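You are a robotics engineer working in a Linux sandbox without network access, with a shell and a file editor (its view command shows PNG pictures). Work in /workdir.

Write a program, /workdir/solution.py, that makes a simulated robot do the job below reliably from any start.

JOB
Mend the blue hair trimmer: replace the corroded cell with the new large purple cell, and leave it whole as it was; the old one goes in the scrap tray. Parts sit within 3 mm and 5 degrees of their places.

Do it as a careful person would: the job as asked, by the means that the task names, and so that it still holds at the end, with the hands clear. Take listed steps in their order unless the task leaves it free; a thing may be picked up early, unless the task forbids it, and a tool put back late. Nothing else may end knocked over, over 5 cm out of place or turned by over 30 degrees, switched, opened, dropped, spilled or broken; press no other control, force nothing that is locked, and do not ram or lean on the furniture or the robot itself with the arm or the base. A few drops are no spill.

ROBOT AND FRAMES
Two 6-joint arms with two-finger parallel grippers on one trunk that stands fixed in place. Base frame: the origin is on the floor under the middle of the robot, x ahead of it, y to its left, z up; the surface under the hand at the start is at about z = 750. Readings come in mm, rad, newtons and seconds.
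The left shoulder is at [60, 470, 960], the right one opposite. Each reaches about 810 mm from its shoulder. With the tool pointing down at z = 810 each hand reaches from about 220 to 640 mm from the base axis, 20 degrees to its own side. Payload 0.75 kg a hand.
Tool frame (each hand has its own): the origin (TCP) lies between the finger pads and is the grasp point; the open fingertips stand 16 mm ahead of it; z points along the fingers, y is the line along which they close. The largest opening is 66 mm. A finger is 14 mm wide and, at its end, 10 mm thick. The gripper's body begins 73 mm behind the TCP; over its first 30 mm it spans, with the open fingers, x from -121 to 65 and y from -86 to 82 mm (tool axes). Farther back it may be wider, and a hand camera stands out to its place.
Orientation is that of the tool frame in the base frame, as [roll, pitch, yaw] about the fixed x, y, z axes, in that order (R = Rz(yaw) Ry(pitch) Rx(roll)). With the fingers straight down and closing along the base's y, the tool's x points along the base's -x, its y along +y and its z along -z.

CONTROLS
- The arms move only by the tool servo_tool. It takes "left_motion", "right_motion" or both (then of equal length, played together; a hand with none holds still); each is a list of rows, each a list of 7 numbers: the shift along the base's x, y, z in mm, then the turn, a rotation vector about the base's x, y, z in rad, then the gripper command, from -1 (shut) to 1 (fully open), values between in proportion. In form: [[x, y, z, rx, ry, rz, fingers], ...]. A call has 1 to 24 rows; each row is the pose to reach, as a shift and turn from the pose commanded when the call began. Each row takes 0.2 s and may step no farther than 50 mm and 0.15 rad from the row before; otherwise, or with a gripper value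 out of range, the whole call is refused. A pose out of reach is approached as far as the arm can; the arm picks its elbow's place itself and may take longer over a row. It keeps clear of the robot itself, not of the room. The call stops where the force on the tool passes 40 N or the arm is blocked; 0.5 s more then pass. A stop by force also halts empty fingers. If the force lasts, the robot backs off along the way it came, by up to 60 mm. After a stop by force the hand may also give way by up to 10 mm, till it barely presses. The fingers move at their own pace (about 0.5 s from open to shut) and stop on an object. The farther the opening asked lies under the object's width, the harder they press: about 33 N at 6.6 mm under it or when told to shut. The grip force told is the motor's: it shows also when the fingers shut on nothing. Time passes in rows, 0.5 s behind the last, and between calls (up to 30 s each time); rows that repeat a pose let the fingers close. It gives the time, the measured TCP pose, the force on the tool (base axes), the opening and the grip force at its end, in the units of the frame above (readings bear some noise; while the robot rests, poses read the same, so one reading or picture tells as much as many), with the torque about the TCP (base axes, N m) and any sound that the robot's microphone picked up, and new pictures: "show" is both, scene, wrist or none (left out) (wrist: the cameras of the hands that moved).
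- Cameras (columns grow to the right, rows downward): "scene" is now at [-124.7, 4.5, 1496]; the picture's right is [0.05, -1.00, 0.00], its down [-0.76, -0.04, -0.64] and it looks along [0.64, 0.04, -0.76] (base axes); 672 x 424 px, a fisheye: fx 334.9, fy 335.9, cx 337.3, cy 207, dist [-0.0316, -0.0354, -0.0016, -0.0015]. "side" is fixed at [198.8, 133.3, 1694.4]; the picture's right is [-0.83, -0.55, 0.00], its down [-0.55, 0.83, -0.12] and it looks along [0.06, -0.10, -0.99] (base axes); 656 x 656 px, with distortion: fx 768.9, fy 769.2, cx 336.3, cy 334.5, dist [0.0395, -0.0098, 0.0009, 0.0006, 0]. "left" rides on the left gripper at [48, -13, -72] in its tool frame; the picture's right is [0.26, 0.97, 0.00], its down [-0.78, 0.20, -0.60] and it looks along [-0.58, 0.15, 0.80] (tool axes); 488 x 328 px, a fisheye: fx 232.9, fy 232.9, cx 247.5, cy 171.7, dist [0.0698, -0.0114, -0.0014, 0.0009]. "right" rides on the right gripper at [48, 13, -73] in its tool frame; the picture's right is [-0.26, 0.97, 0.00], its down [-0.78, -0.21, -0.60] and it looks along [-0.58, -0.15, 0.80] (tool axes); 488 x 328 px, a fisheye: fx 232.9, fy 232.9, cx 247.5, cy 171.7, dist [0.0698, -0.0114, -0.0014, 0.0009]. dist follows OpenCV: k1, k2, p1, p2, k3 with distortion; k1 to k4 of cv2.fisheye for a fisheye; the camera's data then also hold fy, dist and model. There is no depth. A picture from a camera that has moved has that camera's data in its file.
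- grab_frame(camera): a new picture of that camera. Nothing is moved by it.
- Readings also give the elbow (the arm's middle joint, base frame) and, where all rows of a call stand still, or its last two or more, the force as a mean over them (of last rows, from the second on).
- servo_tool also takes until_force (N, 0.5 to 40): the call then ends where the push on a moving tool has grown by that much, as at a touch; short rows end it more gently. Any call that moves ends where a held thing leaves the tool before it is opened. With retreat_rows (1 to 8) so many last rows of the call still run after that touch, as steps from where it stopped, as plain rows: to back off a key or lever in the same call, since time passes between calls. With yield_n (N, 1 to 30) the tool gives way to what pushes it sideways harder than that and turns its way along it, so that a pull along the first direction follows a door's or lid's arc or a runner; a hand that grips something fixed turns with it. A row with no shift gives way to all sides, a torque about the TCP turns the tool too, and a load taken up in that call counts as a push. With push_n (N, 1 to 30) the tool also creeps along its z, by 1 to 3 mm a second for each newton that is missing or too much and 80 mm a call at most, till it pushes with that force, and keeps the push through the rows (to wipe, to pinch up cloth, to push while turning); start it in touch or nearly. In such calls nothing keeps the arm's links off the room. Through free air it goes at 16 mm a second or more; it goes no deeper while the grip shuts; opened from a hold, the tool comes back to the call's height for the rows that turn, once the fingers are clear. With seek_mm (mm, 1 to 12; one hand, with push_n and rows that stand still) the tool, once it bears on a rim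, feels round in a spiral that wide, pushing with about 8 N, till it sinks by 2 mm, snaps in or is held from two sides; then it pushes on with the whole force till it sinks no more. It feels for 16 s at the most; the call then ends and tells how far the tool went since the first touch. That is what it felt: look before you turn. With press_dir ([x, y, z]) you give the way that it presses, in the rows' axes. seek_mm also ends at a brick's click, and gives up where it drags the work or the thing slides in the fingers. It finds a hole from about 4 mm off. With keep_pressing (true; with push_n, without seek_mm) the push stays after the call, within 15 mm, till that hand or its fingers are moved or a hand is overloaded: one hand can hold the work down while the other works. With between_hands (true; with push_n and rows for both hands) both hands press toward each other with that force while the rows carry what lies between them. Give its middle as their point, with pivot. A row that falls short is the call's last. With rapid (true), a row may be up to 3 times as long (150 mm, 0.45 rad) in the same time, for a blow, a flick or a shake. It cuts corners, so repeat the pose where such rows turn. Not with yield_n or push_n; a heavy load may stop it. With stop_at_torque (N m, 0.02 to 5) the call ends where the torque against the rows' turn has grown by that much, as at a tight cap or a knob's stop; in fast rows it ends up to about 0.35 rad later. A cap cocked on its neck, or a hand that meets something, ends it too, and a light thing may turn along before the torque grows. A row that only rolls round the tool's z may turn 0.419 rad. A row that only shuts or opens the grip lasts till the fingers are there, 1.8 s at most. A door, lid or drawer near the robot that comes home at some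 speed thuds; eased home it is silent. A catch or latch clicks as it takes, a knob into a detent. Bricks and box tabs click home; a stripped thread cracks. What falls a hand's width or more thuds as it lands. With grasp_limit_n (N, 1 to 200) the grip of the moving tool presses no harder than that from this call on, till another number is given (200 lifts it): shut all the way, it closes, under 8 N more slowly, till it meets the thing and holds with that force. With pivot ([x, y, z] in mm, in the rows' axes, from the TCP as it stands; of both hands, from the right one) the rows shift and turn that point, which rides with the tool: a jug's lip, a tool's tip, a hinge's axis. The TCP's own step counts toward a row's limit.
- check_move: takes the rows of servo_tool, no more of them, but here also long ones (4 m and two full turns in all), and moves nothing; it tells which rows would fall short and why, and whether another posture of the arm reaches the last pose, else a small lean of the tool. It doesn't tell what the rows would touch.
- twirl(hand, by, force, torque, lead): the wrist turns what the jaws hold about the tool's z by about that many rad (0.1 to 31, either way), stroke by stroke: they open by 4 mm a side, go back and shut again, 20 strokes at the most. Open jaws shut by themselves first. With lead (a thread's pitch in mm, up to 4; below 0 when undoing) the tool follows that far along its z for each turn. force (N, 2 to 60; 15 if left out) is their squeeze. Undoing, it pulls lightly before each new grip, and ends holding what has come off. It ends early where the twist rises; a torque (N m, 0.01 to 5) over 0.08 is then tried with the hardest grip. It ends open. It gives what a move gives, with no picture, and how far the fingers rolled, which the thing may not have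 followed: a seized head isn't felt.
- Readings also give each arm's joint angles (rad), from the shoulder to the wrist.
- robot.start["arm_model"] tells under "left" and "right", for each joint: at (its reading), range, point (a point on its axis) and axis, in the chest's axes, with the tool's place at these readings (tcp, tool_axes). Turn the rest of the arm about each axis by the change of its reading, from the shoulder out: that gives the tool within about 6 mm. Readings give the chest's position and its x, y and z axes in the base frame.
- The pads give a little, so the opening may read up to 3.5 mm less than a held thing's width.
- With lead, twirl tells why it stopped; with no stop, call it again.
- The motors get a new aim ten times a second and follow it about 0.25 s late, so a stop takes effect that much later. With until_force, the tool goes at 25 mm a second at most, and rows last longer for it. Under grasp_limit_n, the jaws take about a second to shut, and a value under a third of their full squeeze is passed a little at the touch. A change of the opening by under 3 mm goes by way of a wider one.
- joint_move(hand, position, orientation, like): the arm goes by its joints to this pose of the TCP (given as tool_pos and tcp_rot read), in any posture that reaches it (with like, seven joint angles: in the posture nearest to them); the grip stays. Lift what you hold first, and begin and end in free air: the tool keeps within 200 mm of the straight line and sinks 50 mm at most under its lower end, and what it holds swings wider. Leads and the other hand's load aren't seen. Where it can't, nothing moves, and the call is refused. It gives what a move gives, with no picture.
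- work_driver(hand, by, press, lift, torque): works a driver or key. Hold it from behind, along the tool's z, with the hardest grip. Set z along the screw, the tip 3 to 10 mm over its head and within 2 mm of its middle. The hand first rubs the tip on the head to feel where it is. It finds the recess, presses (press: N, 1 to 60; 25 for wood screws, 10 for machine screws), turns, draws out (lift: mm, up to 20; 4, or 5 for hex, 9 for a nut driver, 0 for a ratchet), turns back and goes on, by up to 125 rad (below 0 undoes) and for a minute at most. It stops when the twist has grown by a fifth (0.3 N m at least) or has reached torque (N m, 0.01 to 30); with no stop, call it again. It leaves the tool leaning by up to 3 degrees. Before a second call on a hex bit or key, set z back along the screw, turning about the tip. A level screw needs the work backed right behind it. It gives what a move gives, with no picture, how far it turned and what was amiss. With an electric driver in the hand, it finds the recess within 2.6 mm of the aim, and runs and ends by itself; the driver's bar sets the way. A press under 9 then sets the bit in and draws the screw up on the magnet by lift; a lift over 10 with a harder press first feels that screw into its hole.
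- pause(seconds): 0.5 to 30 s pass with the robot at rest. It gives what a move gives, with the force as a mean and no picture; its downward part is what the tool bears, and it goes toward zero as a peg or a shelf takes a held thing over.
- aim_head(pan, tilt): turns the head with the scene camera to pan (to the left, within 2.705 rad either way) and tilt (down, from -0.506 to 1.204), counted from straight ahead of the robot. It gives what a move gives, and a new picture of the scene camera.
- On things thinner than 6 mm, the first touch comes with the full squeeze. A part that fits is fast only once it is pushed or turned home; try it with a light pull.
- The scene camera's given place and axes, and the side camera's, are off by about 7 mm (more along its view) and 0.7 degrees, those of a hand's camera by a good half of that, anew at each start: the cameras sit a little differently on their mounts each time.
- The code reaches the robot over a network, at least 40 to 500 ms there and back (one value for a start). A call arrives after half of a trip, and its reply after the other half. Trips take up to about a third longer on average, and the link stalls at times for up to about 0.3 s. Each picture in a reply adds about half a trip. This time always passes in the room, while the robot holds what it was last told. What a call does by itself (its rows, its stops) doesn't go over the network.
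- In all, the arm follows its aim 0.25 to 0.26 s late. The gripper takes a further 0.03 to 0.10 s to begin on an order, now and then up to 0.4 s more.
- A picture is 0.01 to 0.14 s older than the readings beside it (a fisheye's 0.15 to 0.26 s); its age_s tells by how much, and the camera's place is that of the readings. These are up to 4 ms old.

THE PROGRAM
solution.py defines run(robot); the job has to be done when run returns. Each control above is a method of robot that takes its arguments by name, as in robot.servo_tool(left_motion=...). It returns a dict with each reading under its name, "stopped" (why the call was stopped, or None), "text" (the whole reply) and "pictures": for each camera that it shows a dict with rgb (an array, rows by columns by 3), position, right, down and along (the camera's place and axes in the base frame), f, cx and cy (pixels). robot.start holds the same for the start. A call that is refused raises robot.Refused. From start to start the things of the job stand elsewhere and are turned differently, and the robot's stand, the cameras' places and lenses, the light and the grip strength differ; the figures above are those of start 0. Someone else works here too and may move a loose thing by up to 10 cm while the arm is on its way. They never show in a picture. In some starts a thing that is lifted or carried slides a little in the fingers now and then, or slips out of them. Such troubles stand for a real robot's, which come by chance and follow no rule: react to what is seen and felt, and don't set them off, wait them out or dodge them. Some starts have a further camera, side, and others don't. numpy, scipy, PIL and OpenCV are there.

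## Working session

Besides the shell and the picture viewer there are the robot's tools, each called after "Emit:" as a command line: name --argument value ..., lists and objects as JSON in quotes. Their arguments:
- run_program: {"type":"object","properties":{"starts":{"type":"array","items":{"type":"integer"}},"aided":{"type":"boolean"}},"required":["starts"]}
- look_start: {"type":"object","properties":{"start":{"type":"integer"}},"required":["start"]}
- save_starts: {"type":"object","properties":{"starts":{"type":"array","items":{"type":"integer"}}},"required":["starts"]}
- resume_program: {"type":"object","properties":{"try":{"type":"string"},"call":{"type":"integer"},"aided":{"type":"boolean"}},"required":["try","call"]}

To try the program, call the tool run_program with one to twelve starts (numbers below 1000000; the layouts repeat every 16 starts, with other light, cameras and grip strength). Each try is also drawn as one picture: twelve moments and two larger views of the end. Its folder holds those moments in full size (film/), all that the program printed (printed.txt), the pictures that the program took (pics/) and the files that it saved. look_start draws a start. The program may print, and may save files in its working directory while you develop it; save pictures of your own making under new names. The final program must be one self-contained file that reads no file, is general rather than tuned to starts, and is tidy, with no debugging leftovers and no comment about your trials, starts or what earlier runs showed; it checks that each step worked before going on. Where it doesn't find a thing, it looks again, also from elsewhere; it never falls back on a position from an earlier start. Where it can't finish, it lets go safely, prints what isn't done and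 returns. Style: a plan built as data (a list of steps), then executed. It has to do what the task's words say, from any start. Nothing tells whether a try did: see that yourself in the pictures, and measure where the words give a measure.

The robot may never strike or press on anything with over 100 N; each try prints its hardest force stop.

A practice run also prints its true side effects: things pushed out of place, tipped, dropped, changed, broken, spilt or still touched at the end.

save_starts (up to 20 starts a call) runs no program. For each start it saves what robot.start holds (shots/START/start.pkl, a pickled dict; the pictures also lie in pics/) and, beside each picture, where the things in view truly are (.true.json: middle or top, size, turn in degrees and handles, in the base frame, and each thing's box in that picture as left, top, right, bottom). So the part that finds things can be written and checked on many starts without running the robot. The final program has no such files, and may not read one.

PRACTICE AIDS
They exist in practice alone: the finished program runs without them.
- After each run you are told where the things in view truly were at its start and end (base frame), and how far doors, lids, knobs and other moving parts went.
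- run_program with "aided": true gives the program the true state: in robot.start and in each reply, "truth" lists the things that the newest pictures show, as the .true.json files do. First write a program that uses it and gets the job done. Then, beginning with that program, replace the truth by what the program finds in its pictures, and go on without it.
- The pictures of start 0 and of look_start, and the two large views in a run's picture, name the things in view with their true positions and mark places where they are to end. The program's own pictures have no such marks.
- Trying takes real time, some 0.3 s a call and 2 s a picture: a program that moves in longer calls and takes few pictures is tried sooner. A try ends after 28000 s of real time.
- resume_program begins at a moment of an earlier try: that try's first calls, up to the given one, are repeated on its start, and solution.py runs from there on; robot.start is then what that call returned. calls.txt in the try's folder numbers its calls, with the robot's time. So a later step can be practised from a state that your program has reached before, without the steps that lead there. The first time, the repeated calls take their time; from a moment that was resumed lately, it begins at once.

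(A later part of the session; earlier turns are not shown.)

View /workdir/v/z.png

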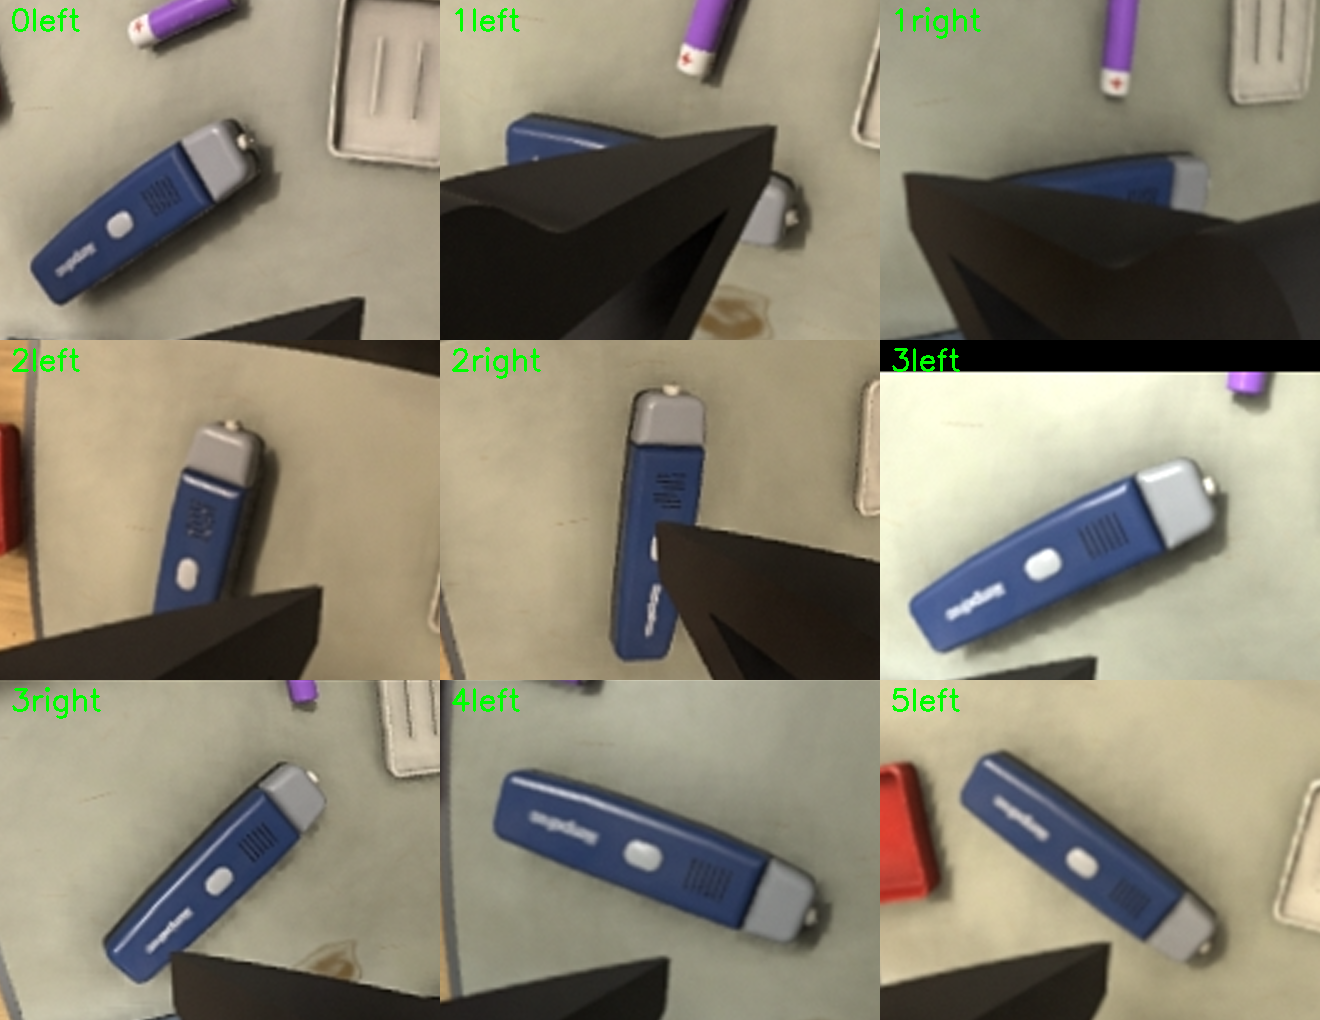

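```bash
cd /workdir; cat > lib.py <<'E'
import numpy as np, pickle, cv2, math, os
from scipy.spatial.transform import Rotation as Rot
np.set_printoptions(precision=2,suppress=True,linewidth=160)
def rotv(v): return Rot.from_rotvec(v).as_matrix()
def logr(R): return Rot.from_matrix(R).as_rotvec()
def Rz(a): return rotv([0,0,a])
DOWN=np.diag([-1.,1,-1])
def down(head,pitch=0,roll=0): return Rz(head)@rotv([0,pitch,0])@rotv([roll,0,0])@DOWN
class Bot:
    def __init__(s,robot):
        s.r=robot; s.last=robot.start; s.n=0; s.log=[]
        s.cp={h:s.pos(h) for h in('left','right')}; s.cR={h:s.rot(h) for h in('left','right')}
        s.g={h:(1.0 if s.last[h+'_width']>62 else -1.) for h in('left','right')}
    def pos(s,h): return np.array(s.last[h+'_tool_pos'],float)
    def rot(s,h): return Rot.from_euler('xyz',s.last[h+'_tcp_rot']).as_matrix()
    def truth(s,name):
        for t in s.last.get('truth',{}).get('things',[]) if isinstance(s.last.get('truth'),dict) else s.last.get('truth',[]):
            if t['name']==name and 'centre' in t: return t
    def tell(s,h,tag=''):
        l=s.last
        print(f"[{s.n}] {tag} t={l['t']} p={s.pos(h)} e={s.pos(h)-s.cp[h]} er={np.degrees(logr(s.rot(h)@s.cR[h].T))} F={l[h+'_force']} T={l[h+'_wrist_torque']} w={l[h+'_width']} g={l[h+'_grasp_force']} stop={l['stopped']}", [x for x in l['text'].split('\n') if not x.startswith(('left_','right_','t:','chest','head'))])
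    def call(s,f,**k):
        s.n+=1; s.last=getattr(s.r,f)(**k); s.log.append((f,k,s.last)); return s.last
    def move(s,h,p=None,R=None,g=None,step=30,rstep=0.12,hold=0,tag='',**k):
        p=s.cp[h] if p is None else np.array(p,float); R=s.cR[h] if R is None else R
        if g is not None: s.g[h]=g
        while True:
            d=p-s.cp[h]; w=logr(R@s.cR[h].T)
            n=max(1,math.ceil(np.linalg.norm(d)/step),math.ceil(np.linalg.norm(w)/rstep))
            m=min(n,24-hold)
            rows=[[*map(float,d*i/n),*map(float,w*i/n),s.g[h]] for i in range(1,m+1)]
            rows+=[rows[-1]]*hold
            kk=dict(k)
            if m<n: kk.pop('show',None)
            s.call('servo_tool',**{h+'_motion':rows},**kk)
            s.cp[h]=s.cp[h]+d*m/n; s.cR[h]=rotv(w*m/n)@s.cR[h]
            if s.last['stopped']:
                s.tell(h,tag+' STOP'); s.cp[h]=s.pos(h); s.cR[h]=s.rot(h); return False
            if m==n: s.tell(h,tag); return True
    def goto(s,h,p,R=None,iters=2,**k):
        p=np.array(p,float); R=s.cR[h] if R is None else R
        show=k.pop('show',None)
        s.move(h,p,R,**k)
        for i in range(iters):
            s.move(h,s.cp[h]+p-s.pos(h),R@s.rot(h).T@s.cR[h],hold=1,**({'show':show} if show and i==iters-1 else {}))
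    def save(s): pickle.dump((s.r.start,s.log),open('log.pkl','wb'))
E
cat > solution.py <<'E'
import sys; sys.path.insert(0,'/workdir')
from lib import *
def run(robot):
    print(os.getcwd(), os.listdir('.'))
    b=Bot(robot)
    print(robot.start['truth'])
    t=b.truth('large trimmer shell'); c=np.array(t['centre']); yaw=np.radians(t['yaw'])
    ax=np.array([np.cos(yaw),np.sin(yaw),0]); ay=np.array([-ax[1],ax[0],0])
    b.move('right',[330,-300,1000])
    h='left'
    b.move(h,c+[0,0,150]+ax*20,down(yaw),show='both',hold=2)
    b.goto(h,c+[0,0,60]+ax*17,down(yaw),show='both')
    b.goto(h,c+[0,0,40]-ax*50,down(yaw),show='wrist')
    b.goto(h,c+[0,0,40]+ax*100,down(yaw),show='wrist')
    b.goto(h,c+[0,0,50],down(yaw+np.pi/2),show='wrist')
    b.goto(h,c+[0,0,40]-ay*40,down(yaw+np.pi/2,-0.5),show='wrist')
    b.goto(h,c+[0,0,40]-ay*40+ax*50,down(yaw+np.pi/2,-0.5),show='wrist')
    b.goto(h,c+[0,0,40]-ay*40-ax*50,down(yaw+np.pi/2,-0.5),show='wrist')
    print(b.last)
    b.save()
E
```

```text
(no output)
```

Emit:
run_program --starts '[0]' --aided true

```text
start 0: the program ran to its end; ended at 38 s after 23 calls; force stops 0; side effects: none; picture: runs/002_start0/film.png
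truly, at the start (base frame, mm): large trimmer shell middle [416.0, 158.0, 764.0], turned -58.0 degrees; large purple cell middle [294.0, 191.0, 759.0], turned 111.0 degrees; blue trimmer cover middle [425.0, 144.0, 769.0], turned -58.0 degrees; scrap tray top [313.0, -21.0, 754.0], turned 107.0 degrees; scrap tray middle [313.0, -21.0, 762.0], turned 107.0 degrees; battery cell middle [555.0, 20.0, 759.0], turned 180.0 degrees; new parts tray middle [325.0, 320.0, 756.0], turned -90.0 degrees; battery cell middle [555.0, 62.0, 759.0], turned 180.0 degrees; flux brush middle [518.0, -153.0, 754.0], turned -92.0 degrees; spare cell tray middle [555.0, 60.0, 754.0], turned 90.0 degrees; brass wool pot middle [584.0, -68.0, 766.0], turned 90.0 degrees; battery cell middle [555.0, 104.0, 759.0], turned 180.0 degrees; cell charger plug middle [575.0, 427.0, 806.0], turned 0.0 degrees; flux tin lid middle [584.0, -148.0, 768.0], turned 90.0 degrees; flux tin middle [584.0, -148.0, 761.0], turned 90.0 degrees; soldering iron button middle [654.0, -118.0, 794.0], slid to -0.0 (shut 0.0, open 1.0)
truly, at the end (base frame, mm): large trimmer shell middle [416.0, 159.0, 764.0], turned -58.0 degrees; large purple cell middle [294.0, 191.0, 759.0], turned 111.0 degrees; blue trimmer cover middle [425.0, 145.0, 769.0], turned -58.0 degrees; scrap tray top [313.0, -21.0, 754.0], turned 107.0 degrees; new parts tray middle [325.0, 320.0, 756.0], turned -90.0 degrees; battery cell middle [555.0, 104.0, 759.0], turned 180.0 degrees; scrap tray middle [313.0, -21.0, 762.0], turned 107.0 degrees; battery cell middle [555.0, 62.0, 759.0], turned 180.0 degrees; spare cell tray middle [555.0, 60.0, 754.0], turned 90.0 degrees; charger button middle [608.0, 220.0, 775.0], slid to -0.0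 (shut 0.0, open 1.0); battery cell middle [555.0, 20.0, 759.0], turned 180.0 degrees; cell charger middle [620.0, 190.0, 768.0], turned -90.0 degrees; cell charger cord middle [584.0, 335.0, 757.0]; contact cleaner nozzle middle [584.0, -416.0, 964.0], slid to -0.0 (shut 0.0, open 3.0); stubby screwdriver middle [518.0, -310.0, 766.0], turned 95.0 degrees; contact cleaner can middle [584.0, -408.0, 853.0], turned 90.0 degrees
truly, parts that move: soldering iron button slides from 0 (shut) to 1 (open) mm: -0 at the start, -0 to -0 on the way, -0 at the end; contact cleaner nozzle slides from 0 (shut) to 3 (open) mm: -0 at the start, -0 to -0 on the way, -0 at the end; charger button slides from 0 (shut) to 1 (open) mm: -0 at the start, -0 to -0 on the way, -0 at the end; cell charger spring contact slides from -1 (shut) to 2 (open) mm: -0.6 at the start, -0.6 to -0.6 on the way, -0.6 at the end
ilt': 15, 'foot_top_z': [750.0, 767.0]}, {'name': 'spare cell tray', 'centre': [555.0, 60.0, 754.0], 'size': [116.0, 68.0, 9.0], 'yaw': 90.0, 'tilt': 0, 'foot_top_z': [750.0, 759.0]}, {'name': 'charger button', 'centre': [608.0, 220.0, 775.0], 'handles': [[608.0, 220.0, 776.0]], 'moves': 'slides', 'axis': [0.0, 0.0, -1.0], 'now': -0.0, 'shut_open': [0.0, 1.0]}, {'name': 'battery cell', 'centre': [555.0, 20.0, 759.0], 'size': [44.0, 14.0, 14.0], 'yaw': 180.0, 'tilt': 15, 'foot_top_z': [750.0, 767.0]}, {'name': 'cell charger', 'centre': [620.0, 190.0, 768.0], 'size': [104.0, 76.0, 37.0], 'yaw': -90.0, 'tilt': 0, 'foot_top_z': [750.0, 787.0]}, {'name': 'cell charger cord', 'centre': [584.0, 335.0, 757.0], 'corners': [[574.0, 418.0, 762.0], [620.0, 243.0, 759.0], [620.0, 243.0, 759.0], [574.0, 418.0, 755.0]], 'top_z': 776.0}, {'name': 'contact cleaner nozzle', 'centre': [584.0, -416.0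, 964.0], 'handles': [[584.0, -408.0, 971.0]], 'moves': 'slides', 'axis': [0.0, 0.0, -1.0], 'now': -0.0, 'shut_open': [0.0, 3.0]}, {'name': 'stubby screwdriver', 'centre': [518.0, -310.0, 766.0], 'size': [95.0, 36.0, 33.0], 'yaw': 95.0, 'tilt': 0, 'foot_top_z': [750.0, 783.0], 'handles': [[520.0, -336.0, 766.0]]}, {'name': 'contact cleaner can', 'centre': [584.0, -408.0, 853.0], 'size': [56.0, 56.0, 201.0], 'yaw': 90.0, 'tilt': 0, 'foot_top_z': [753.0, 954.0]}], 'pictures': {'left': {'position': array([296.9, 129.5, 843.5]), 'right': array([-0.71,  0.69, -0.12]), 'down': array([0.23, 0.38, 0.89]), 'along': array([ 0.67,  0.61, -0.43]), 'f': 232.9, 'cx': 247.5, 'cy': 171.7, 'fy': 232.9, 'dist': array([ 0.07, -0.01, -0.  ,  0.  ]), 'model': 'fisheye', 'age_s': 0.182, 'rgb': array([[[0, 0, 2],
        [0, 0, 2],
        [0, 0, 1],
        ...,
        [0, 0, 0],
        [1, 1, 2],
        [0, 1, 1]],

       [[0, 0, 1],
        [0, 0, 0],
        [0, 0, 1],
        ...,
        [0, 0, 0],
        [1, 2, 2],
        [0, 0, 0]],

       [[1, 1, 1],
        [0, 0, 0],
        [0, 0, 0],
        ...,
        [0, 0, 1],
        [0, 0, 0],
        [0, 0, 0]],

       ...,

       [[0, 1, 1],
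        [0, 0, 0],
        [0, 0, 0],
        ...,
        [1, 2, 1],
        [0, 0, 0],
        [0, 0, 0]],

       [[0, 1, 1],
        [0, 1, 0],
        [1, 2, 1],
        ...,
        [1, 1, 1],
        [0, 0, 0],
        [2, 0, 1]],

       [[0, 0, 0],
        [0, 1, 0],
        [0, 0, 0],
        ...,
        [1, 0, 0],
        [1, 0, 0],
        [1, 0, 1]]], shape=(328, 488, 3), dtype=uint8)}}}
```

```bash
cd /workdir; ls runs/002_start0 runs/002_start0/*/; cut -c1-260 runs/002_start0/printed.txt | head -26; cat runs/002_start0/calls.txt | cut -c1-150 | head -5; cat > mont.py <<'E'
import sys,cv2,numpy as np,glob,os
def mont(fs,out,cols=3,scale=1.0):
    ims=[]
    for f in fs:
        im=cv2.imread(f); im=cv2.resize(im,None,fx=scale,fy=scale,interpolation=cv2.INTER_CUBIC if scale>1 else cv2.INTER_AREA)
        cv2.putText(im,'/'.join(f.split('/')[-3::2]),(5,16),0,0.5,(0,255,0),1); ims.append(im)
    H=max(i.shape[0] for i in ims); W=max(i.shape[1] for i in ims)
    ims=[cv2.copyMakeBorder(i,0,H-i.shape[0],0,W-i.shape[1],0) for i in ims]
    while len(ims)%cols: ims.append(ims[0]*0)
    cv2.imwrite(out,np.vstack([np.hstack(ims[i:i+cols]) for i in range(0,len(ims),cols)]))
if __name__=='__main__': mont(sys.argv[3:],'v/m.png',int(sys.argv[1]),float(sys.argv[2]))
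E
python3 mont.py 2 1.4 $(ls runs/002_start0/pics/*left.png | tail -8)
```

```text
runs/002_start0:
calls.txt
film
film.png
log.pkl
pics
printed.txt
solution.py

runs/002_start0/film/:
00_0s.png
01_6s.png
02_6s.png
03_10s.png
04_17s.png
05_17s.png
06_23s.png
07_23s.png
08_28s.png
09_35s.png
10_35s.png
11_38s.png

runs/002_start0/pics/:
000_left.json
000_left.png
000_right.json
000_right.png
000_scene.json
000_scene.png
000_side.json
000_side.png
002_left.json
002_left.png
002_scene.json
002_scene.png
005_left.json
005_left.png
005_scene.json
005_scene.png
008_left.json
008_left.png
012_left.json
012_left.png
016_left.json
016_left.png
020_left.json
020_left.png
023_left.json
023_left.png
027_left.json
027_left.png
/workdir/runs/002_start0 ['.link', 'solution.py', 'printed.txt', 'pics']
[{'name': 'large trimmer shell', 'centre': [416.0, 158.0, 764.0], 'size': [188.0, 46.0, 28.0], 'yaw': -58.0, 'tilt': 0, 'foot_top_z': [750.0, 778.0]}, {'name': 'large purple cell', 'centre': [294.0, 191.0, 759.0], 'size': [65.0, 18.0, 18.0], 'yaw': 111.0, 'til
[1]  t=2.8 p=[ 331.3 -296.4 1003.3] e=[1.3 3.6 3.3] er=[ 0.29  0.23 -0.  ] F=[3.8, 2.0, 0.8] T=[-0.05, 0.06, 0.0] w=65.8 g=0.1 stop=None ["right joints allow a turn about the tool's z of: [2.443, -3.491]"]
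[2]  t=6.0 p=[422.9 145.  912. ] e=[-3.7   3.96 -2.  ] er=[-0.02  0.36  0.21] F=[-3.2, 3.4, -0.6] T=[-0.03, -0.05, 0.01] w=65.9 g=0.0 stop=None ["left joints allow a turn about the tool's z of: [2.618, -3.316]"]
[3]  t=7.9 p=[423.9 143.9 826.1] e=[-1.11  0.32  2.1 ] er=[-0.39 -0.14  0.21] F=[1.0, -0.6, 1.7] T=[0.07, 0.04, -0.02] w=65.9 g=0.0 stop=None ["left joints allow a turn about the tool's z of: [2.618, -3.316]"]
[4]  t=9.1 p=[421.9 145.7 819.9] e=[-4.22  2.43 -2.  ] er=[-0.18  0.51  0.03] F=[-4.2, 3.9, 0.6] T=[-0.09, -0.09, 0.02] w=65.9 g=0.1 stop=None ["left joints allow a turn about the tool's z of: [2.618, -3.316]"]
[5]  t=10.3 p=[424.5 143.8 823.3] e=[-4.73  2.65 -2.7 ] er=[-0.2   0.87 -0.17] F=[-3.3, 3.3, -0.4] T=[-0.08, -0.1, 0.0] w=65.9 g=0.1 stop=None ["left joints allow a turn about the tool's z of: [2.618, -3.316]"]
[6]  t=12.0 p=[385.8 202.8 797. ] e=[-3.7  2.4 -7. ] er=[ 0.6   1.09 -0.18] F=[3.8, -3.3, -2.3] T=[0.07, 0.06, 0.0] w=65.9 g=0.1 stop=None ["left joints allow a turn about the tool's z of: [2.618, -3.316]"]
[7]  t=13.2 p=[387.  202.  801.5] e=[-6.21  4.   -9.5 ] er=[ 0.62  1.61 -0.32] F=[1.0, -1.2, -2.6] T=[-0.01, -0.03, -0.02] w=65.9 g=0.0 stop=None ["left joints allow a turn about the tool's z of: [2.618, -3.316]"]
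[8]  t=14.4 p=[388.9 201.4 803.1] e=[ -6.81   4.99 -10.4 ] er=[ 0.66  1.75 -0.1 ] F=[1.5, -0.4, -2.1] T=[-0.06, 0.0, 0.05] w=65.9 g=0.0 stop=None ["left joints allow a turn about the tool's z of: [2.618, -3.316]"]
[9]  t=16.4 p=[464.8  78.1 797.5] e=[-4.19  4.9  -6.5 ] er=[-0.02  0.36 -0.3 ] F=[-4.1, 4.9, 0.7] T=[-0.04, -0.09, -0.01] w=65.9 g=0.1 stop=None ["left joints allow a turn about the tool's z of: [2.793, -3.316]"]
[10]  t=17.6 p=[470.7  72.4 805.4] e=[-2.48  4.11 -5.1 ] er=[-0.28  0.45 -0.21] F=[-5.2, 4.9, 0.5] T=[-0.13, -0.07, -0.01] w=65.9 g=0.1 stop=None ["left joints allow a turn about the tool's z of: [2.793, -3.142]"]
[11]  t=18.8 p=[470.   72.9 803.2] e=[-1.48  3.81 -5.9 ] er=[-0.42  0.46  0.01] F=[3.5, -1.6, 0.9] T=[0.05, 0.11, 0.01] w=65.9 g=0.0 stop=None ["left joints allow a turn about the tool's z of: [2.793, -3.142]"]
[12]  t=22.6 p=[412.2 161.9 802.9] e=[ -3.8   3.9 -11.1] er=[ 1.81  0.85 -0.62] F=[5.3, -3.9, -2.0] T=[0.08, 0.05, -0.01] w=65.9 g=0.1 stop=None ["left joints allow a turn about the tool's z of: [4.363, -1.745]"]
[13]  t=23.8 p=[414.1 158.5 810.8] e=[ -5.7   4.4 -14.3] er=[ 2.25  0.86 -0.33] F=[3.5, -3.1, -3.0] T=[0.11, 0.08, -0.03] w=65.9 g=0.1 stop=None ["left joints allow a turn about the tool's z of: [4.363, -1.745]"]
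[14]  t=25.0 p=[414.8 158.8 812.7] e=[ -6.9   5.2 -15.6] er=[ 2.01  1.17 -0.05] F=[-0.4, -0.4, -2.3] T=[-0.02, -0.03, 0.0] w=65.9 g=0.1 stop=None ["left joints allow a turn about the tool's z of: [4.189, -1.745]"]
[15]  t=26.9 p=[381.2 136.6 806.5] e=[-0.88 -0.2   2.5 ] er=[-0.06 -0.24 -0.32] F=[0.2, 0.5, 0.5] T=[-0.17, -0.02, -0.06] w=65.9 g=0.2 stop=None ["left joints allow a turn about the tool's z of: [4.887, -1.047]"]
[16]  t=28.2 p=[381.1 138.8 802.1] e=[-1.86  1.79  0.6 ] er=[ 0.37 -0.58 -0.11] F=[-0.3, 1.2, 2.0] T=[-0.11, -0.03, 0.0] w=65.9 g=0.0 stop=None ["left joints allow a turn about the tool's z of: [4.887, -1.047]"]
[17]  t=29.4 p=[380.7 138.4 802.4] e=[-3.23  3.39 -1.  ] er=[ 0.91 -0.45 -0.04] F=[-2.5, 4.9, 1.0] T=[-0.08, -0.03, -0.08] w=65.9 g=0.0 stop=None ["left joints allow a turn about the tool's z of: [4.887, -1.047]"]
[18]  t=30.7 p=[406.8  99.7 801.6] e=[-1.77  5.3  -2.4 ] er=[ 0.78 -0.25  0.18] F=[-2.9, 3.7, 1.5] T=[-0.09, -0.06, -0.01] w=65.9 g=0.1 stop=None ["left joints allow a turn about the tool's z of: [4.887, -1.047]"]
[19]  t=31.9 p=[408.1  92.6 804.4] e=[-2.25  3.5  -2.  ] er=[ 0.88 -0.07 -0.34] F=[-2.7, 3.9, 1.3] T=[-0.08, -0.03, -0.05] w=65.9 g=0.1 stop=None ["left joints allow a turn about the tool's z of: [4.887, -1.222]"]
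[20]  t=33.1 p=[408.7  93.2 804. ] e=[-2.12  2.3  -2.  ] er=[ 1.04 -0.16 -0.52] F=[-1.3, 2.8, 0.7] T=[-0.09, 0.01, 0.0] w=65.9 g=0.0 stop=None ["left joints allow a turn about the tool's z of: [4.887, -1.047]"]
[21]  t=34.9 p=[352.9 182.8 796.9] e=[-2.68  3.59 -7.1 ] er=[ 1.74  0.39 -0.15] F=[2.5, -3.1, -2.3] T=[0.06, 0.0, 0.08] w=65.9 g=0.1 stop=None ["left joints allow a turn about the tool's z of: [5.061, -0.873]"]
[22]  t=36.1 p=[355.1 180.3 803.3] e=[-3.16  4.69 -7.8 ] er=[ 2.26  0.17 -0.36] F=[1.1, -2.8, -3.4] T=[0.08, -0.07, 0.01] w=65.9 g=0.1 stop=None ["left joints allow a turn about the tool's z of: [5.061, -0.873]"]
[23]  t=37.3 p=[354.5 181.  802.6] e=[-4.25  6.48 -9.2 ] er=[ 2.33  0.5  -0.07] F=[0.1, -0.5, -2.5] T=[0.15, -0.03, 0.03] w=65.9 g=0.0 stop=None ["left joints allow a turn about the tool's z of: [5.061, -1.047]"]
{'stopped': None, 'text': "t: 37.3\nleft_tool_pos: [354.5, 181.0, 802.6]\nleft_tcp_rot: [3.137, 0.496, -2.58]\nleft_force: [0.1, -0.5, -2.5]\nleft_wrist_torque: [0.15, -0.03, 0.03]\nleft_width: 65.9\nleft_grasp_force: 0.0\nleft_joint angles: [1.007, 0.497, 0.0
1 2.8 s servo_tool
2 6.0 s servo_tool
3 7.9 s servo_tool
4 9.1 s servo_tool
5 10.3 s servo_tool
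```

View /workdir/v/m.png

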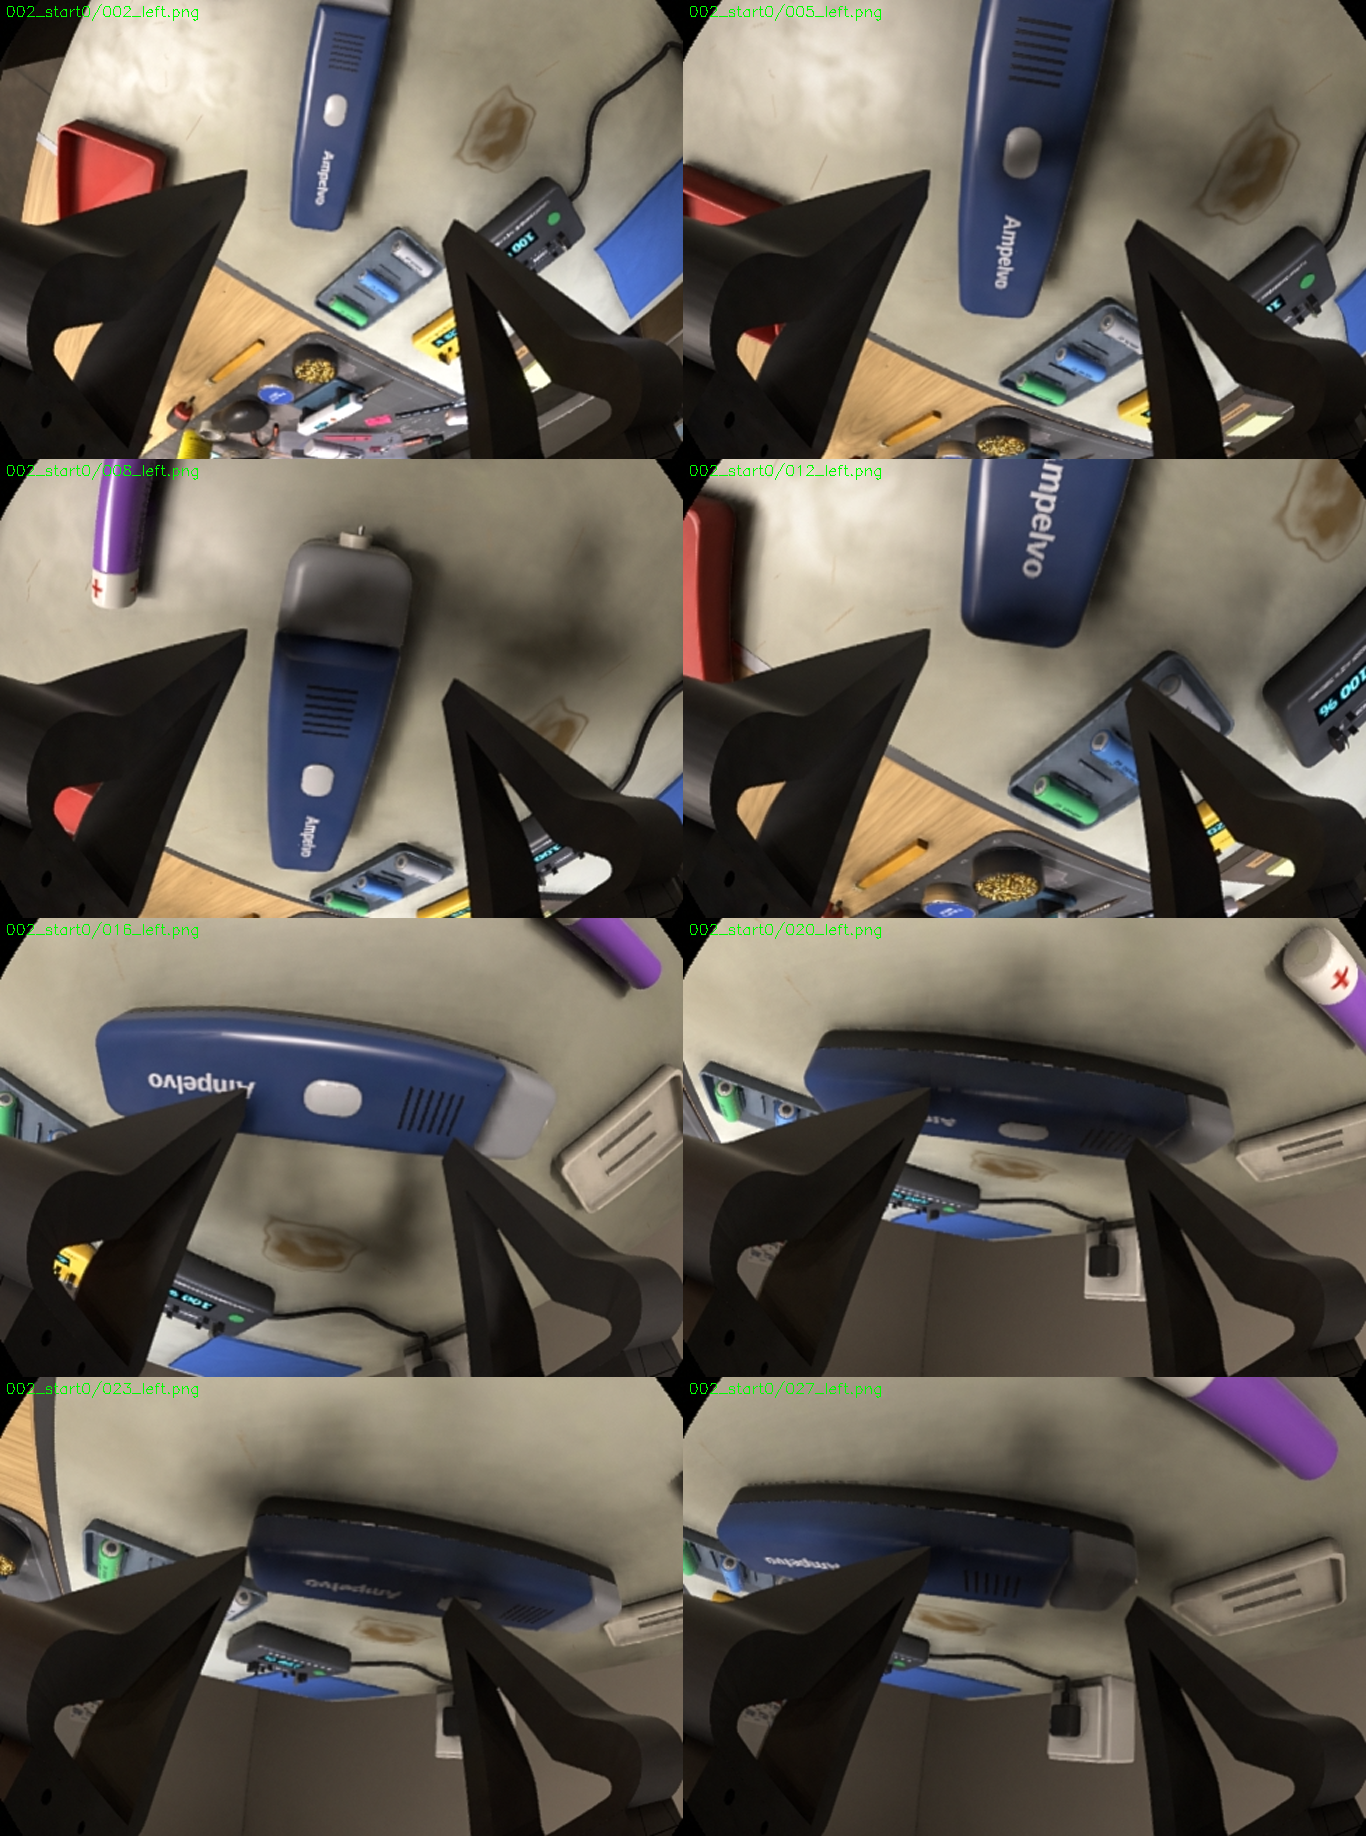

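```bash
cd /workdir; sed -i "s/if not x.startswith(('left_','right_','t:','chest','head'))/if not x.startswith(('left','right','t:','chest','head'))/" lib.py; cat > solution.py <<'E'
import sys; sys.path.insert(0,'/workdir')
from lib import *
def run(robot):
    b=Bot(robot)
    t=b.truth('large trimmer shell'); c=np.array(t['centre']); yaw=np.radians(t['yaw'])
    ax=np.array([np.cos(yaw),np.sin(yaw),0]); ay=np.array([-ax[1],ax[0],0])
    b.move('right',[330,-300,1000])
    h='left'
    b.move(h,c+[0,0,100]+ax*17,down(yaw),hold=2)
    b.goto(h,c+[0,0,50]+ax*17,down(yaw),show='wrist')
    b.move(h,b.cp[h]+[0,0,-50],until_force=5,step=3,show='wrist',tag='touch')
    z0=b.pos(h)[2]
    b.move(h,b.cp[h]+[0,0,25],hold=1)
    p=c+ax*17; p[2]=z0+16
    b.goto(h,p,down(yaw),show='wrist')
    b.move(h,g=-1,hold=3,show='wrist',tag='grip')
    for i in range(4):
        b.move(h,b.cp[h]+[0,0,8],step=3,hold=1,show='wrist',tag='lift')
    b.move(h,b.cp[h]+[0,0,40],hold=1,show='both',tag='lift')
    b.move(h,b.cp[h]+ay*80,hold=1,show='both',tag='lift')
    b.call('grab_frame',camera='side')
    b.save()
E
```

```text
(no output)
```

Emit:
run_program --starts '[0]' --aided true

```text
start 0: the program ran to its end; ended at 33 s after 18 calls; force stops 0; side effects: tr cover is still touched; picture: runs/003_start0/film.png
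truly, at the start (base frame, mm): large trimmer shell middle [416.0, 158.0, 764.0], turned -58.0 degrees; large purple cell middle [294.0, 191.0, 759.0], turned 111.0 degrees; blue trimmer cover middle [425.0, 144.0, 769.0], turned -58.0 degrees; scrap tray top [313.0, -21.0, 754.0], turned 107.0 degrees; scrap tray middle [313.0, -21.0, 762.0], turned 107.0 degrees; battery cell middle [555.0, 20.0, 759.0], turned 180.0 degrees; new parts tray middle [325.0, 320.0, 756.0], turned -90.0 degrees; battery cell middle [555.0, 62.0, 759.0], turned 180.0 degrees; flux brush middle [518.0, -153.0, 754.0], turned -92.0 degrees; spare cell tray middle [555.0, 60.0, 754.0], turned 90.0 degrees; brass wool pot middle [584.0, -68.0, 766.0], turned 90.0 degrees; battery cell middle [555.0, 104.0, 759.0], turned 180.0 degrees; cell charger plug middle [575.0, 427.0, 806.0], turned 0.0 degrees; flux tin lid middle [584.0, -148.0, 768.0], turned 90.0 degrees; flux tin middle [584.0, -148.0, 761.0], turned 90.0 degrees; soldering iron button middle [654.0, -118.0, 794.0], slid to -0.0 (shut 0.0, open 1.0)
truly, at the end (base frame, mm): large trimmer shell middle [492.0, 201.0, 844.0], turned -58.0 degrees; large purple cell middle [294.0, 191.0, 759.0], turned 111.0 degrees; blue trimmer cover middle [501.0, 186.0, 850.0], turned -58.0 degrees; scrap tray top [313.0, -21.0, 754.0], turned 107.0 degrees; charger button middle [608.0, 220.0, 775.0], slid to -0.0 (shut 0.0, open 1.0); battery cell middle [555.0, 104.0, 759.0], turned 180.0 degrees; cell charger middle [620.0, 190.0, 768.0], turned -90.0 degrees; battery cell middle [555.0, 62.0, 759.0], turned 180.0 degrees; spare cell tray middle [555.0, 60.0, 754.0], turned 90.0 degrees; cell charger cord middle [584.0, 335.0, 757.0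]; battery cell middle [555.0, 20.0, 759.0], turned 180.0 degrees; cell tester middle [675.0, 65.0, 764.0], turned -90.0 degrees; new parts tray middle [325.0, 320.0, 756.0], turned -90.0 degrees; cell charger plug middle [575.0, 427.0, 806.0], turned 0.0 degrees; contact cleaner nozzle middle [584.0, -416.0, 964.0], slid to -0.0 (shut 0.0, open 3.0); brass wool pot middle [584.0, -68.0, 766.0], turned 90.0 degrees
truly, parts that move: soldering iron button slides from 0 (shut) to 1 (open) mm: -0 at the start, -0 to -0 on the way, -0 at the end; contact cleaner nozzle slides from 0 (shut) to 3 (open) mm: -0 at the start, -0 to -0 on the way, -0 at the end; charger button slides from 0 (shut) to 1 (open) mm: -0 at the start, -0 to -0 on the way, -0 at the end; cell charger spring contact slides from -1 (shut) to 2 (open) mm: -0.6 at the start, -0.6 to -0.6 on the way, -0.6 at the end
0.4   0.06 -0.12] F=[3.8, 2.0, 0.6] T=[-0.01, -0.02, 0.0] w=65.8 g=0.1 stop=None []
[2]  t=6.2 p=[420.2 149.  862.5] e=[-4.81  5.42 -1.5 ] er=[-0.12  0.51  0.21] F=[-2.6, 3.0, 0.5] T=[0.11, 0.08, 0.0] w=65.9 g=0.0 stop=None []
[3]  t=7.4 p=[424.  145.6 815.9] e=[-1.01  2.02  1.9 ] er=[-0.61 -0.    0.1 ] F=[0.8, -1.5, 0.7] T=[0.1, 0.06, -0.04] w=65.9 g=0.1 stop=None []
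[4]  t=8.6 p=[422.1 145.8 810.3] e=[-3.92  4.23 -1.8 ] er=[-0.07  0.44  0.08] F=[-4.4, 4.0, 0.5] T=[-0.08, -0.08, 0.0] w=65.9 g=0.0 stop=None []
[5]  t=9.8 p=[424.7 142.5 812.9] e=[-4.23  3.15 -2.9 ] er=[-0.08  0.68 -0.11] F=[-3.2, 3.2, -0.4] T=[-0.05, -0.12, -0.02] w=65.9 g=0.1 stop=None []
[6] touch t=14.1 p=[427.9 140.4 768.2] e=[-1.03  1.05  2.4 ] er=[-0.4   0.21 -0.11] F=[0.8, -0.6, 1.7] T=[0.08, 0.08, 0.02] w=65.9 g=0.0 stop=None []
[7]  t=15.5 p=[423.3 144.5 776.2] e=[ -5.63   5.15 -14.6 ] er=[0.53 1.53 0.07] F=[2.6, -2.8, -2.5] T=[-0.09, -0.07, 0.0] w=65.9 g=0.1 stop=None []
[8]  t=16.5 p=[419.3 148.  771.7] e=[ -5.71   4.42 -12.5 ] er=[ 0.7   1.15 -0.07] F=[6.1, -3.9, -2.1] T=[0.07, 0.06, -0.03] w=65.9 g=0.0 stop=None []
[9]  t=17.7 p=[422.8 145.4 780.5] e=[ -7.92   6.23 -16.2 ] er=[ 0.77  1.57 -0.14] F=[-0.6, -0.1, -2.8] T=[-0.04, -0.09, 0.0] w=65.9 g=0.2 stop=None []
[10]  t=18.9 p=[425.8 142.9 786. ] e=[ -7.13   5.55 -14.4 ] er=[ 0.8   1.97 -0.16] F=[0.4, -0.8, -2.6] T=[-0.11, -0.09, 0.0] w=65.9 g=0.1 stop=None []
[11] grip t=21.3 p=[426.7 142.7 786.8] e=[ -6.23   5.35 -13.6 ] er=[ 0.79  1.55 -0.16] F=[-0.1, 0.0, 0.4] T=[-0.09, -0.09, -0.03] w=45.1 g=32.0 stop=None []
[12] lift t=23.1 p=[425.2 144.  789.8] e=[ -7.73   6.65 -18.6 ] er=[ 1.29  2.15 -0.1 ] F=[0.7, -0.6, -4.5] T=[-0.09, -0.07, 0.0] w=45.1 g=32.0 stop=None []
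[13] lift t=24.8 p=[425.7 143.6 798.6] e=[ -7.23   6.25 -17.8 ] er=[ 1.26  1.99 -0.1 ] F=[1.1, -0.7, -4.1] T=[-0.1, -0.11, 0.0] w=45.0 g=32.3 stop=None []
[14] lift t=26.6 p=[425.6 143.6 805.2] e=[ -7.33   6.25 -19.2 ] er=[ 1.34  2.18 -0.15] F=[-0.3, -0.9, -4.8] T=[-0.09, -0.1, 0.01] w=45.0 g=32.3 stop=None []
[15] lift t=28.4 p=[426.  143.4 813.7] e=[ -6.93   6.05 -18.7 ] er=[ 1.25  2.12 -0.15] F=[1.3, -0.5, -6.4] T=[-0.09, -0.11, 0.03] w=45.0 g=32.5 stop=None []
[16] lift t=29.9 p=[427.9 141.9 852.1] e=[ -5.03   4.55 -20.3 ] er=[ 1.25  2.12 -0.15] F=[0.6, -0.4, -3.8] T=[-0.1, -0.1, -0.01] w=45.0 g=32.6 stop=None []
[17] lift t=31.9 p=[498.1 183.6 867.2] e=[-2.67  3.86 -5.2 ] er=[0.01 0.85 0.13] F=[-5.1, 3.3, -1.6] T=[0.0, -0.12, 0.01] w=45.0 g=32.3 stop=None []
```

```bash
cd /workdir; ls runs/003_start0/pics/*.png; python3 mont.py 3 1.0 $(ls runs/003_start0/pics/*left.png | sed -n '2,5p;9,10p')
```

```text
runs/003_start0/pics/000_left.png
runs/003_start0/pics/000_right.png
runs/003_start0/pics/000_scene.png
runs/003_start0/pics/000_side.png
runs/003_start0/pics/006_left.png
runs/003_start0/pics/007_left.png
runs/003_start0/pics/012_left.png
runs/003_start0/pics/013_left.png
runs/003_start0/pics/015_left.png
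runs/003_start0/pics/016_left.png
runs/003_start0/pics/017_left.png
runs/003_start0/pics/018_left.png
runs/003_start0/pics/020_left.png
runs/003_start0/pics/020_scene.png
runs/003_start0/pics/021_left.png
runs/003_start0/pics/021_scene.png
runs/003_start0/pics/022_side.png
```

View /workdir/v/m.png

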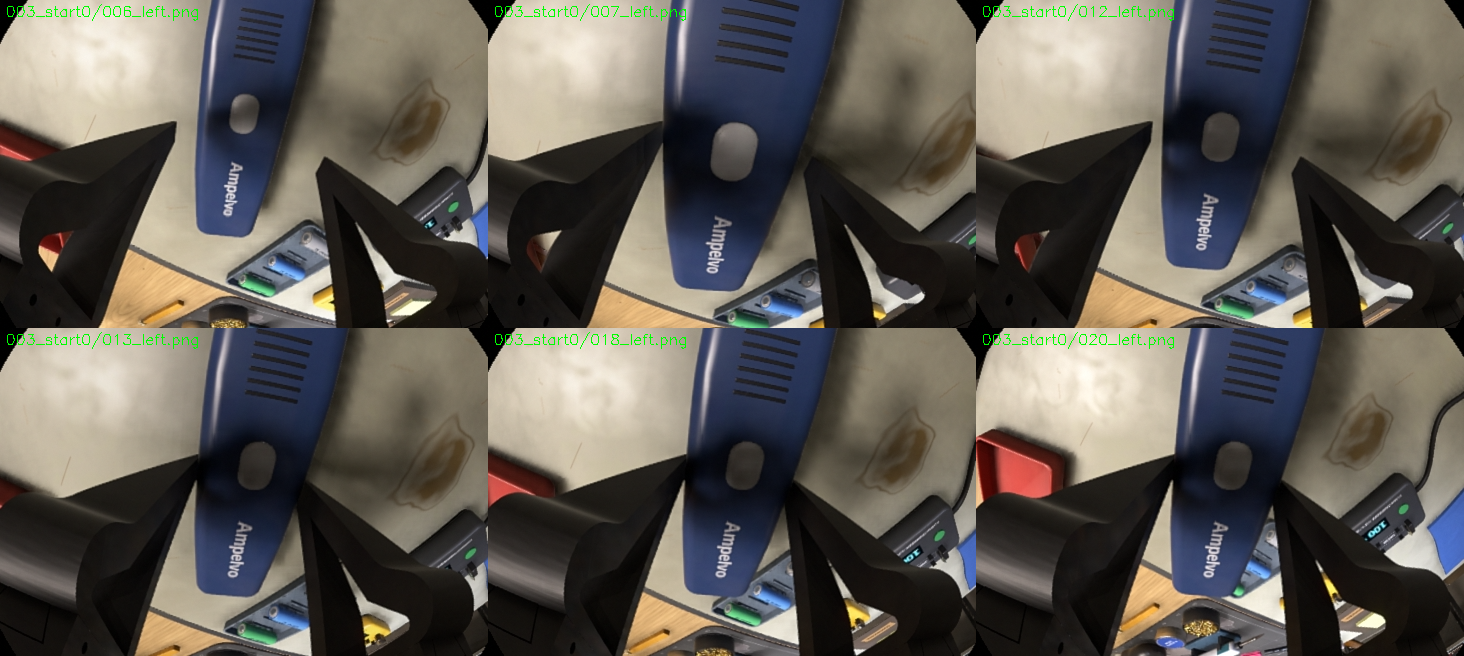

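View /workdir/runs/003_start0/film.png

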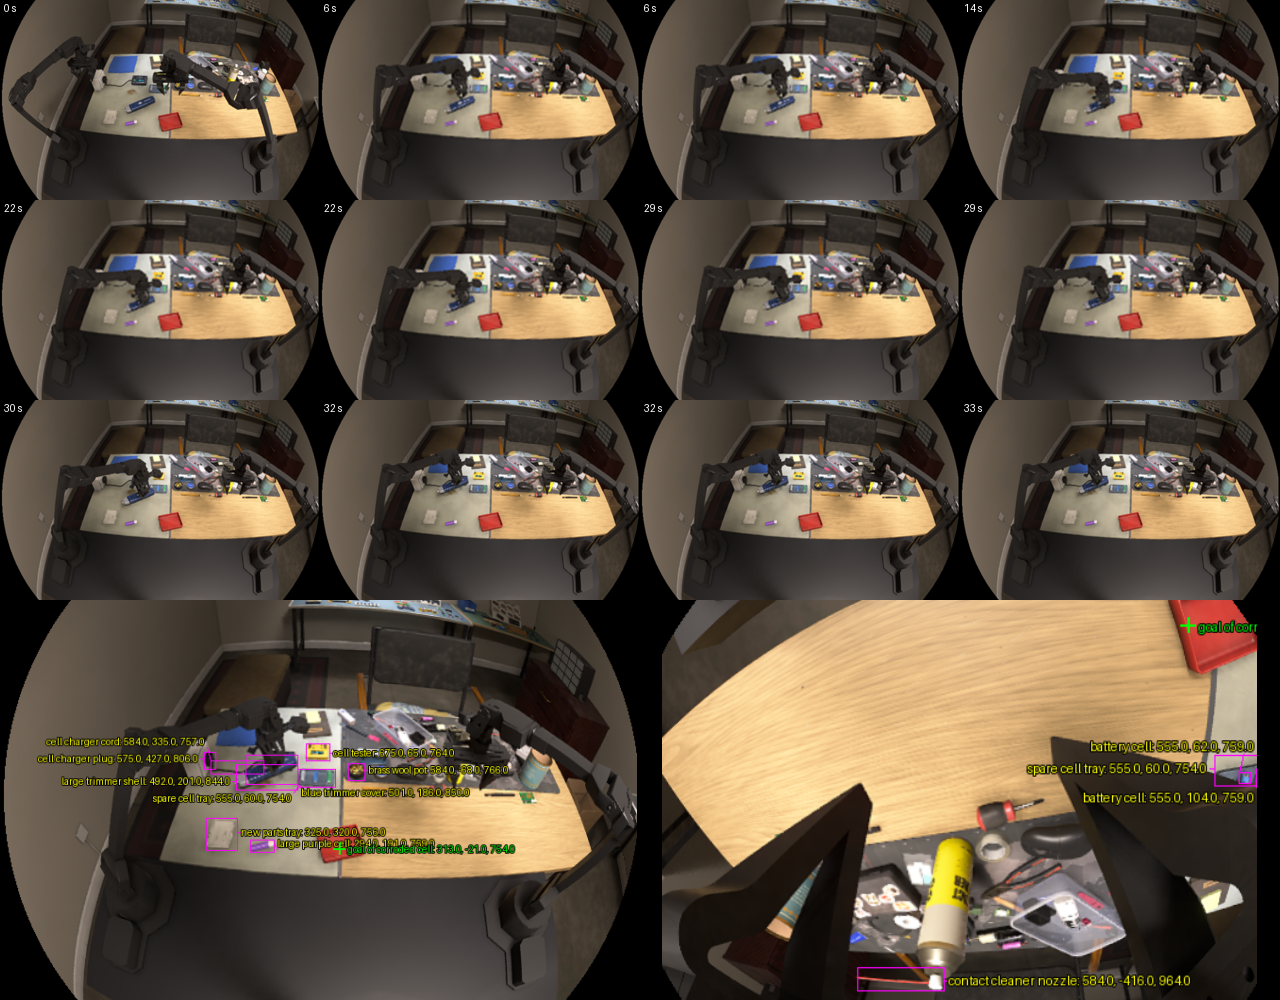

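```bash
cd /workdir; cat > solution.py <<'E'
import sys; sys.path.insert(0,'/workdir')
from lib import *
def run(robot):
    b=Bot(robot)
    t=b.truth('large trimmer shell'); c=np.array(t['centre']); yaw=np.radians(t['yaw'])
    ax=np.array([np.cos(yaw),np.sin(yaw),0]); ay=np.array([-ax[1],ax[0],0]); up=np.array([0,0,1.])
    h='left'
    R=down(yaw,-0.75)
    p=c-ax*80+up*8
    b.move(h,p+up*100-ax*30,R,hold=2)
    b.goto(h,p+up*40,R,show='wrist')
    b.goto(h,p,R,show='wrist')
    b.move(h,g=-1,hold=3,show='both',tag='grip')
    h='right'
    R=down(yaw+np.pi,-0.45)
    p=c+ax*40+up*20
    b.move(h,p+up*100+ax*40,down(0.8),hold=2)
    b.move(h,p+up*100+ax*40,R,hold=2)
    b.goto(h,p+up*40,R,show='both')
    b.goto(h,p,R,show='both')
    b.move(h,g=-1,hold=3,show='both',tag='grip')
    for i in range(6):
        b.move(h,b.cp[h]+[0,0,8],step=3,hold=1,show='wrist',tag='lift'); b.tell('left')
    b.call('grab_frame',camera='left')
    b.call('grab_frame',camera='side')
    b.save()
E
sed -i "s/def call(s,f,\*\*k):/def grab(s,c):\n        s.n+=1; r=s.r.grab_frame(camera=c); s.log.append(('grab_frame',{'camera':c},r)); return r\n    def call(s,f,**k):/" lib.py; sed -i "s/b.call('grab_frame',camera=\('[a-z]*'\))/b.grab(\1)/" solution.py
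```

```text
(no output)
```

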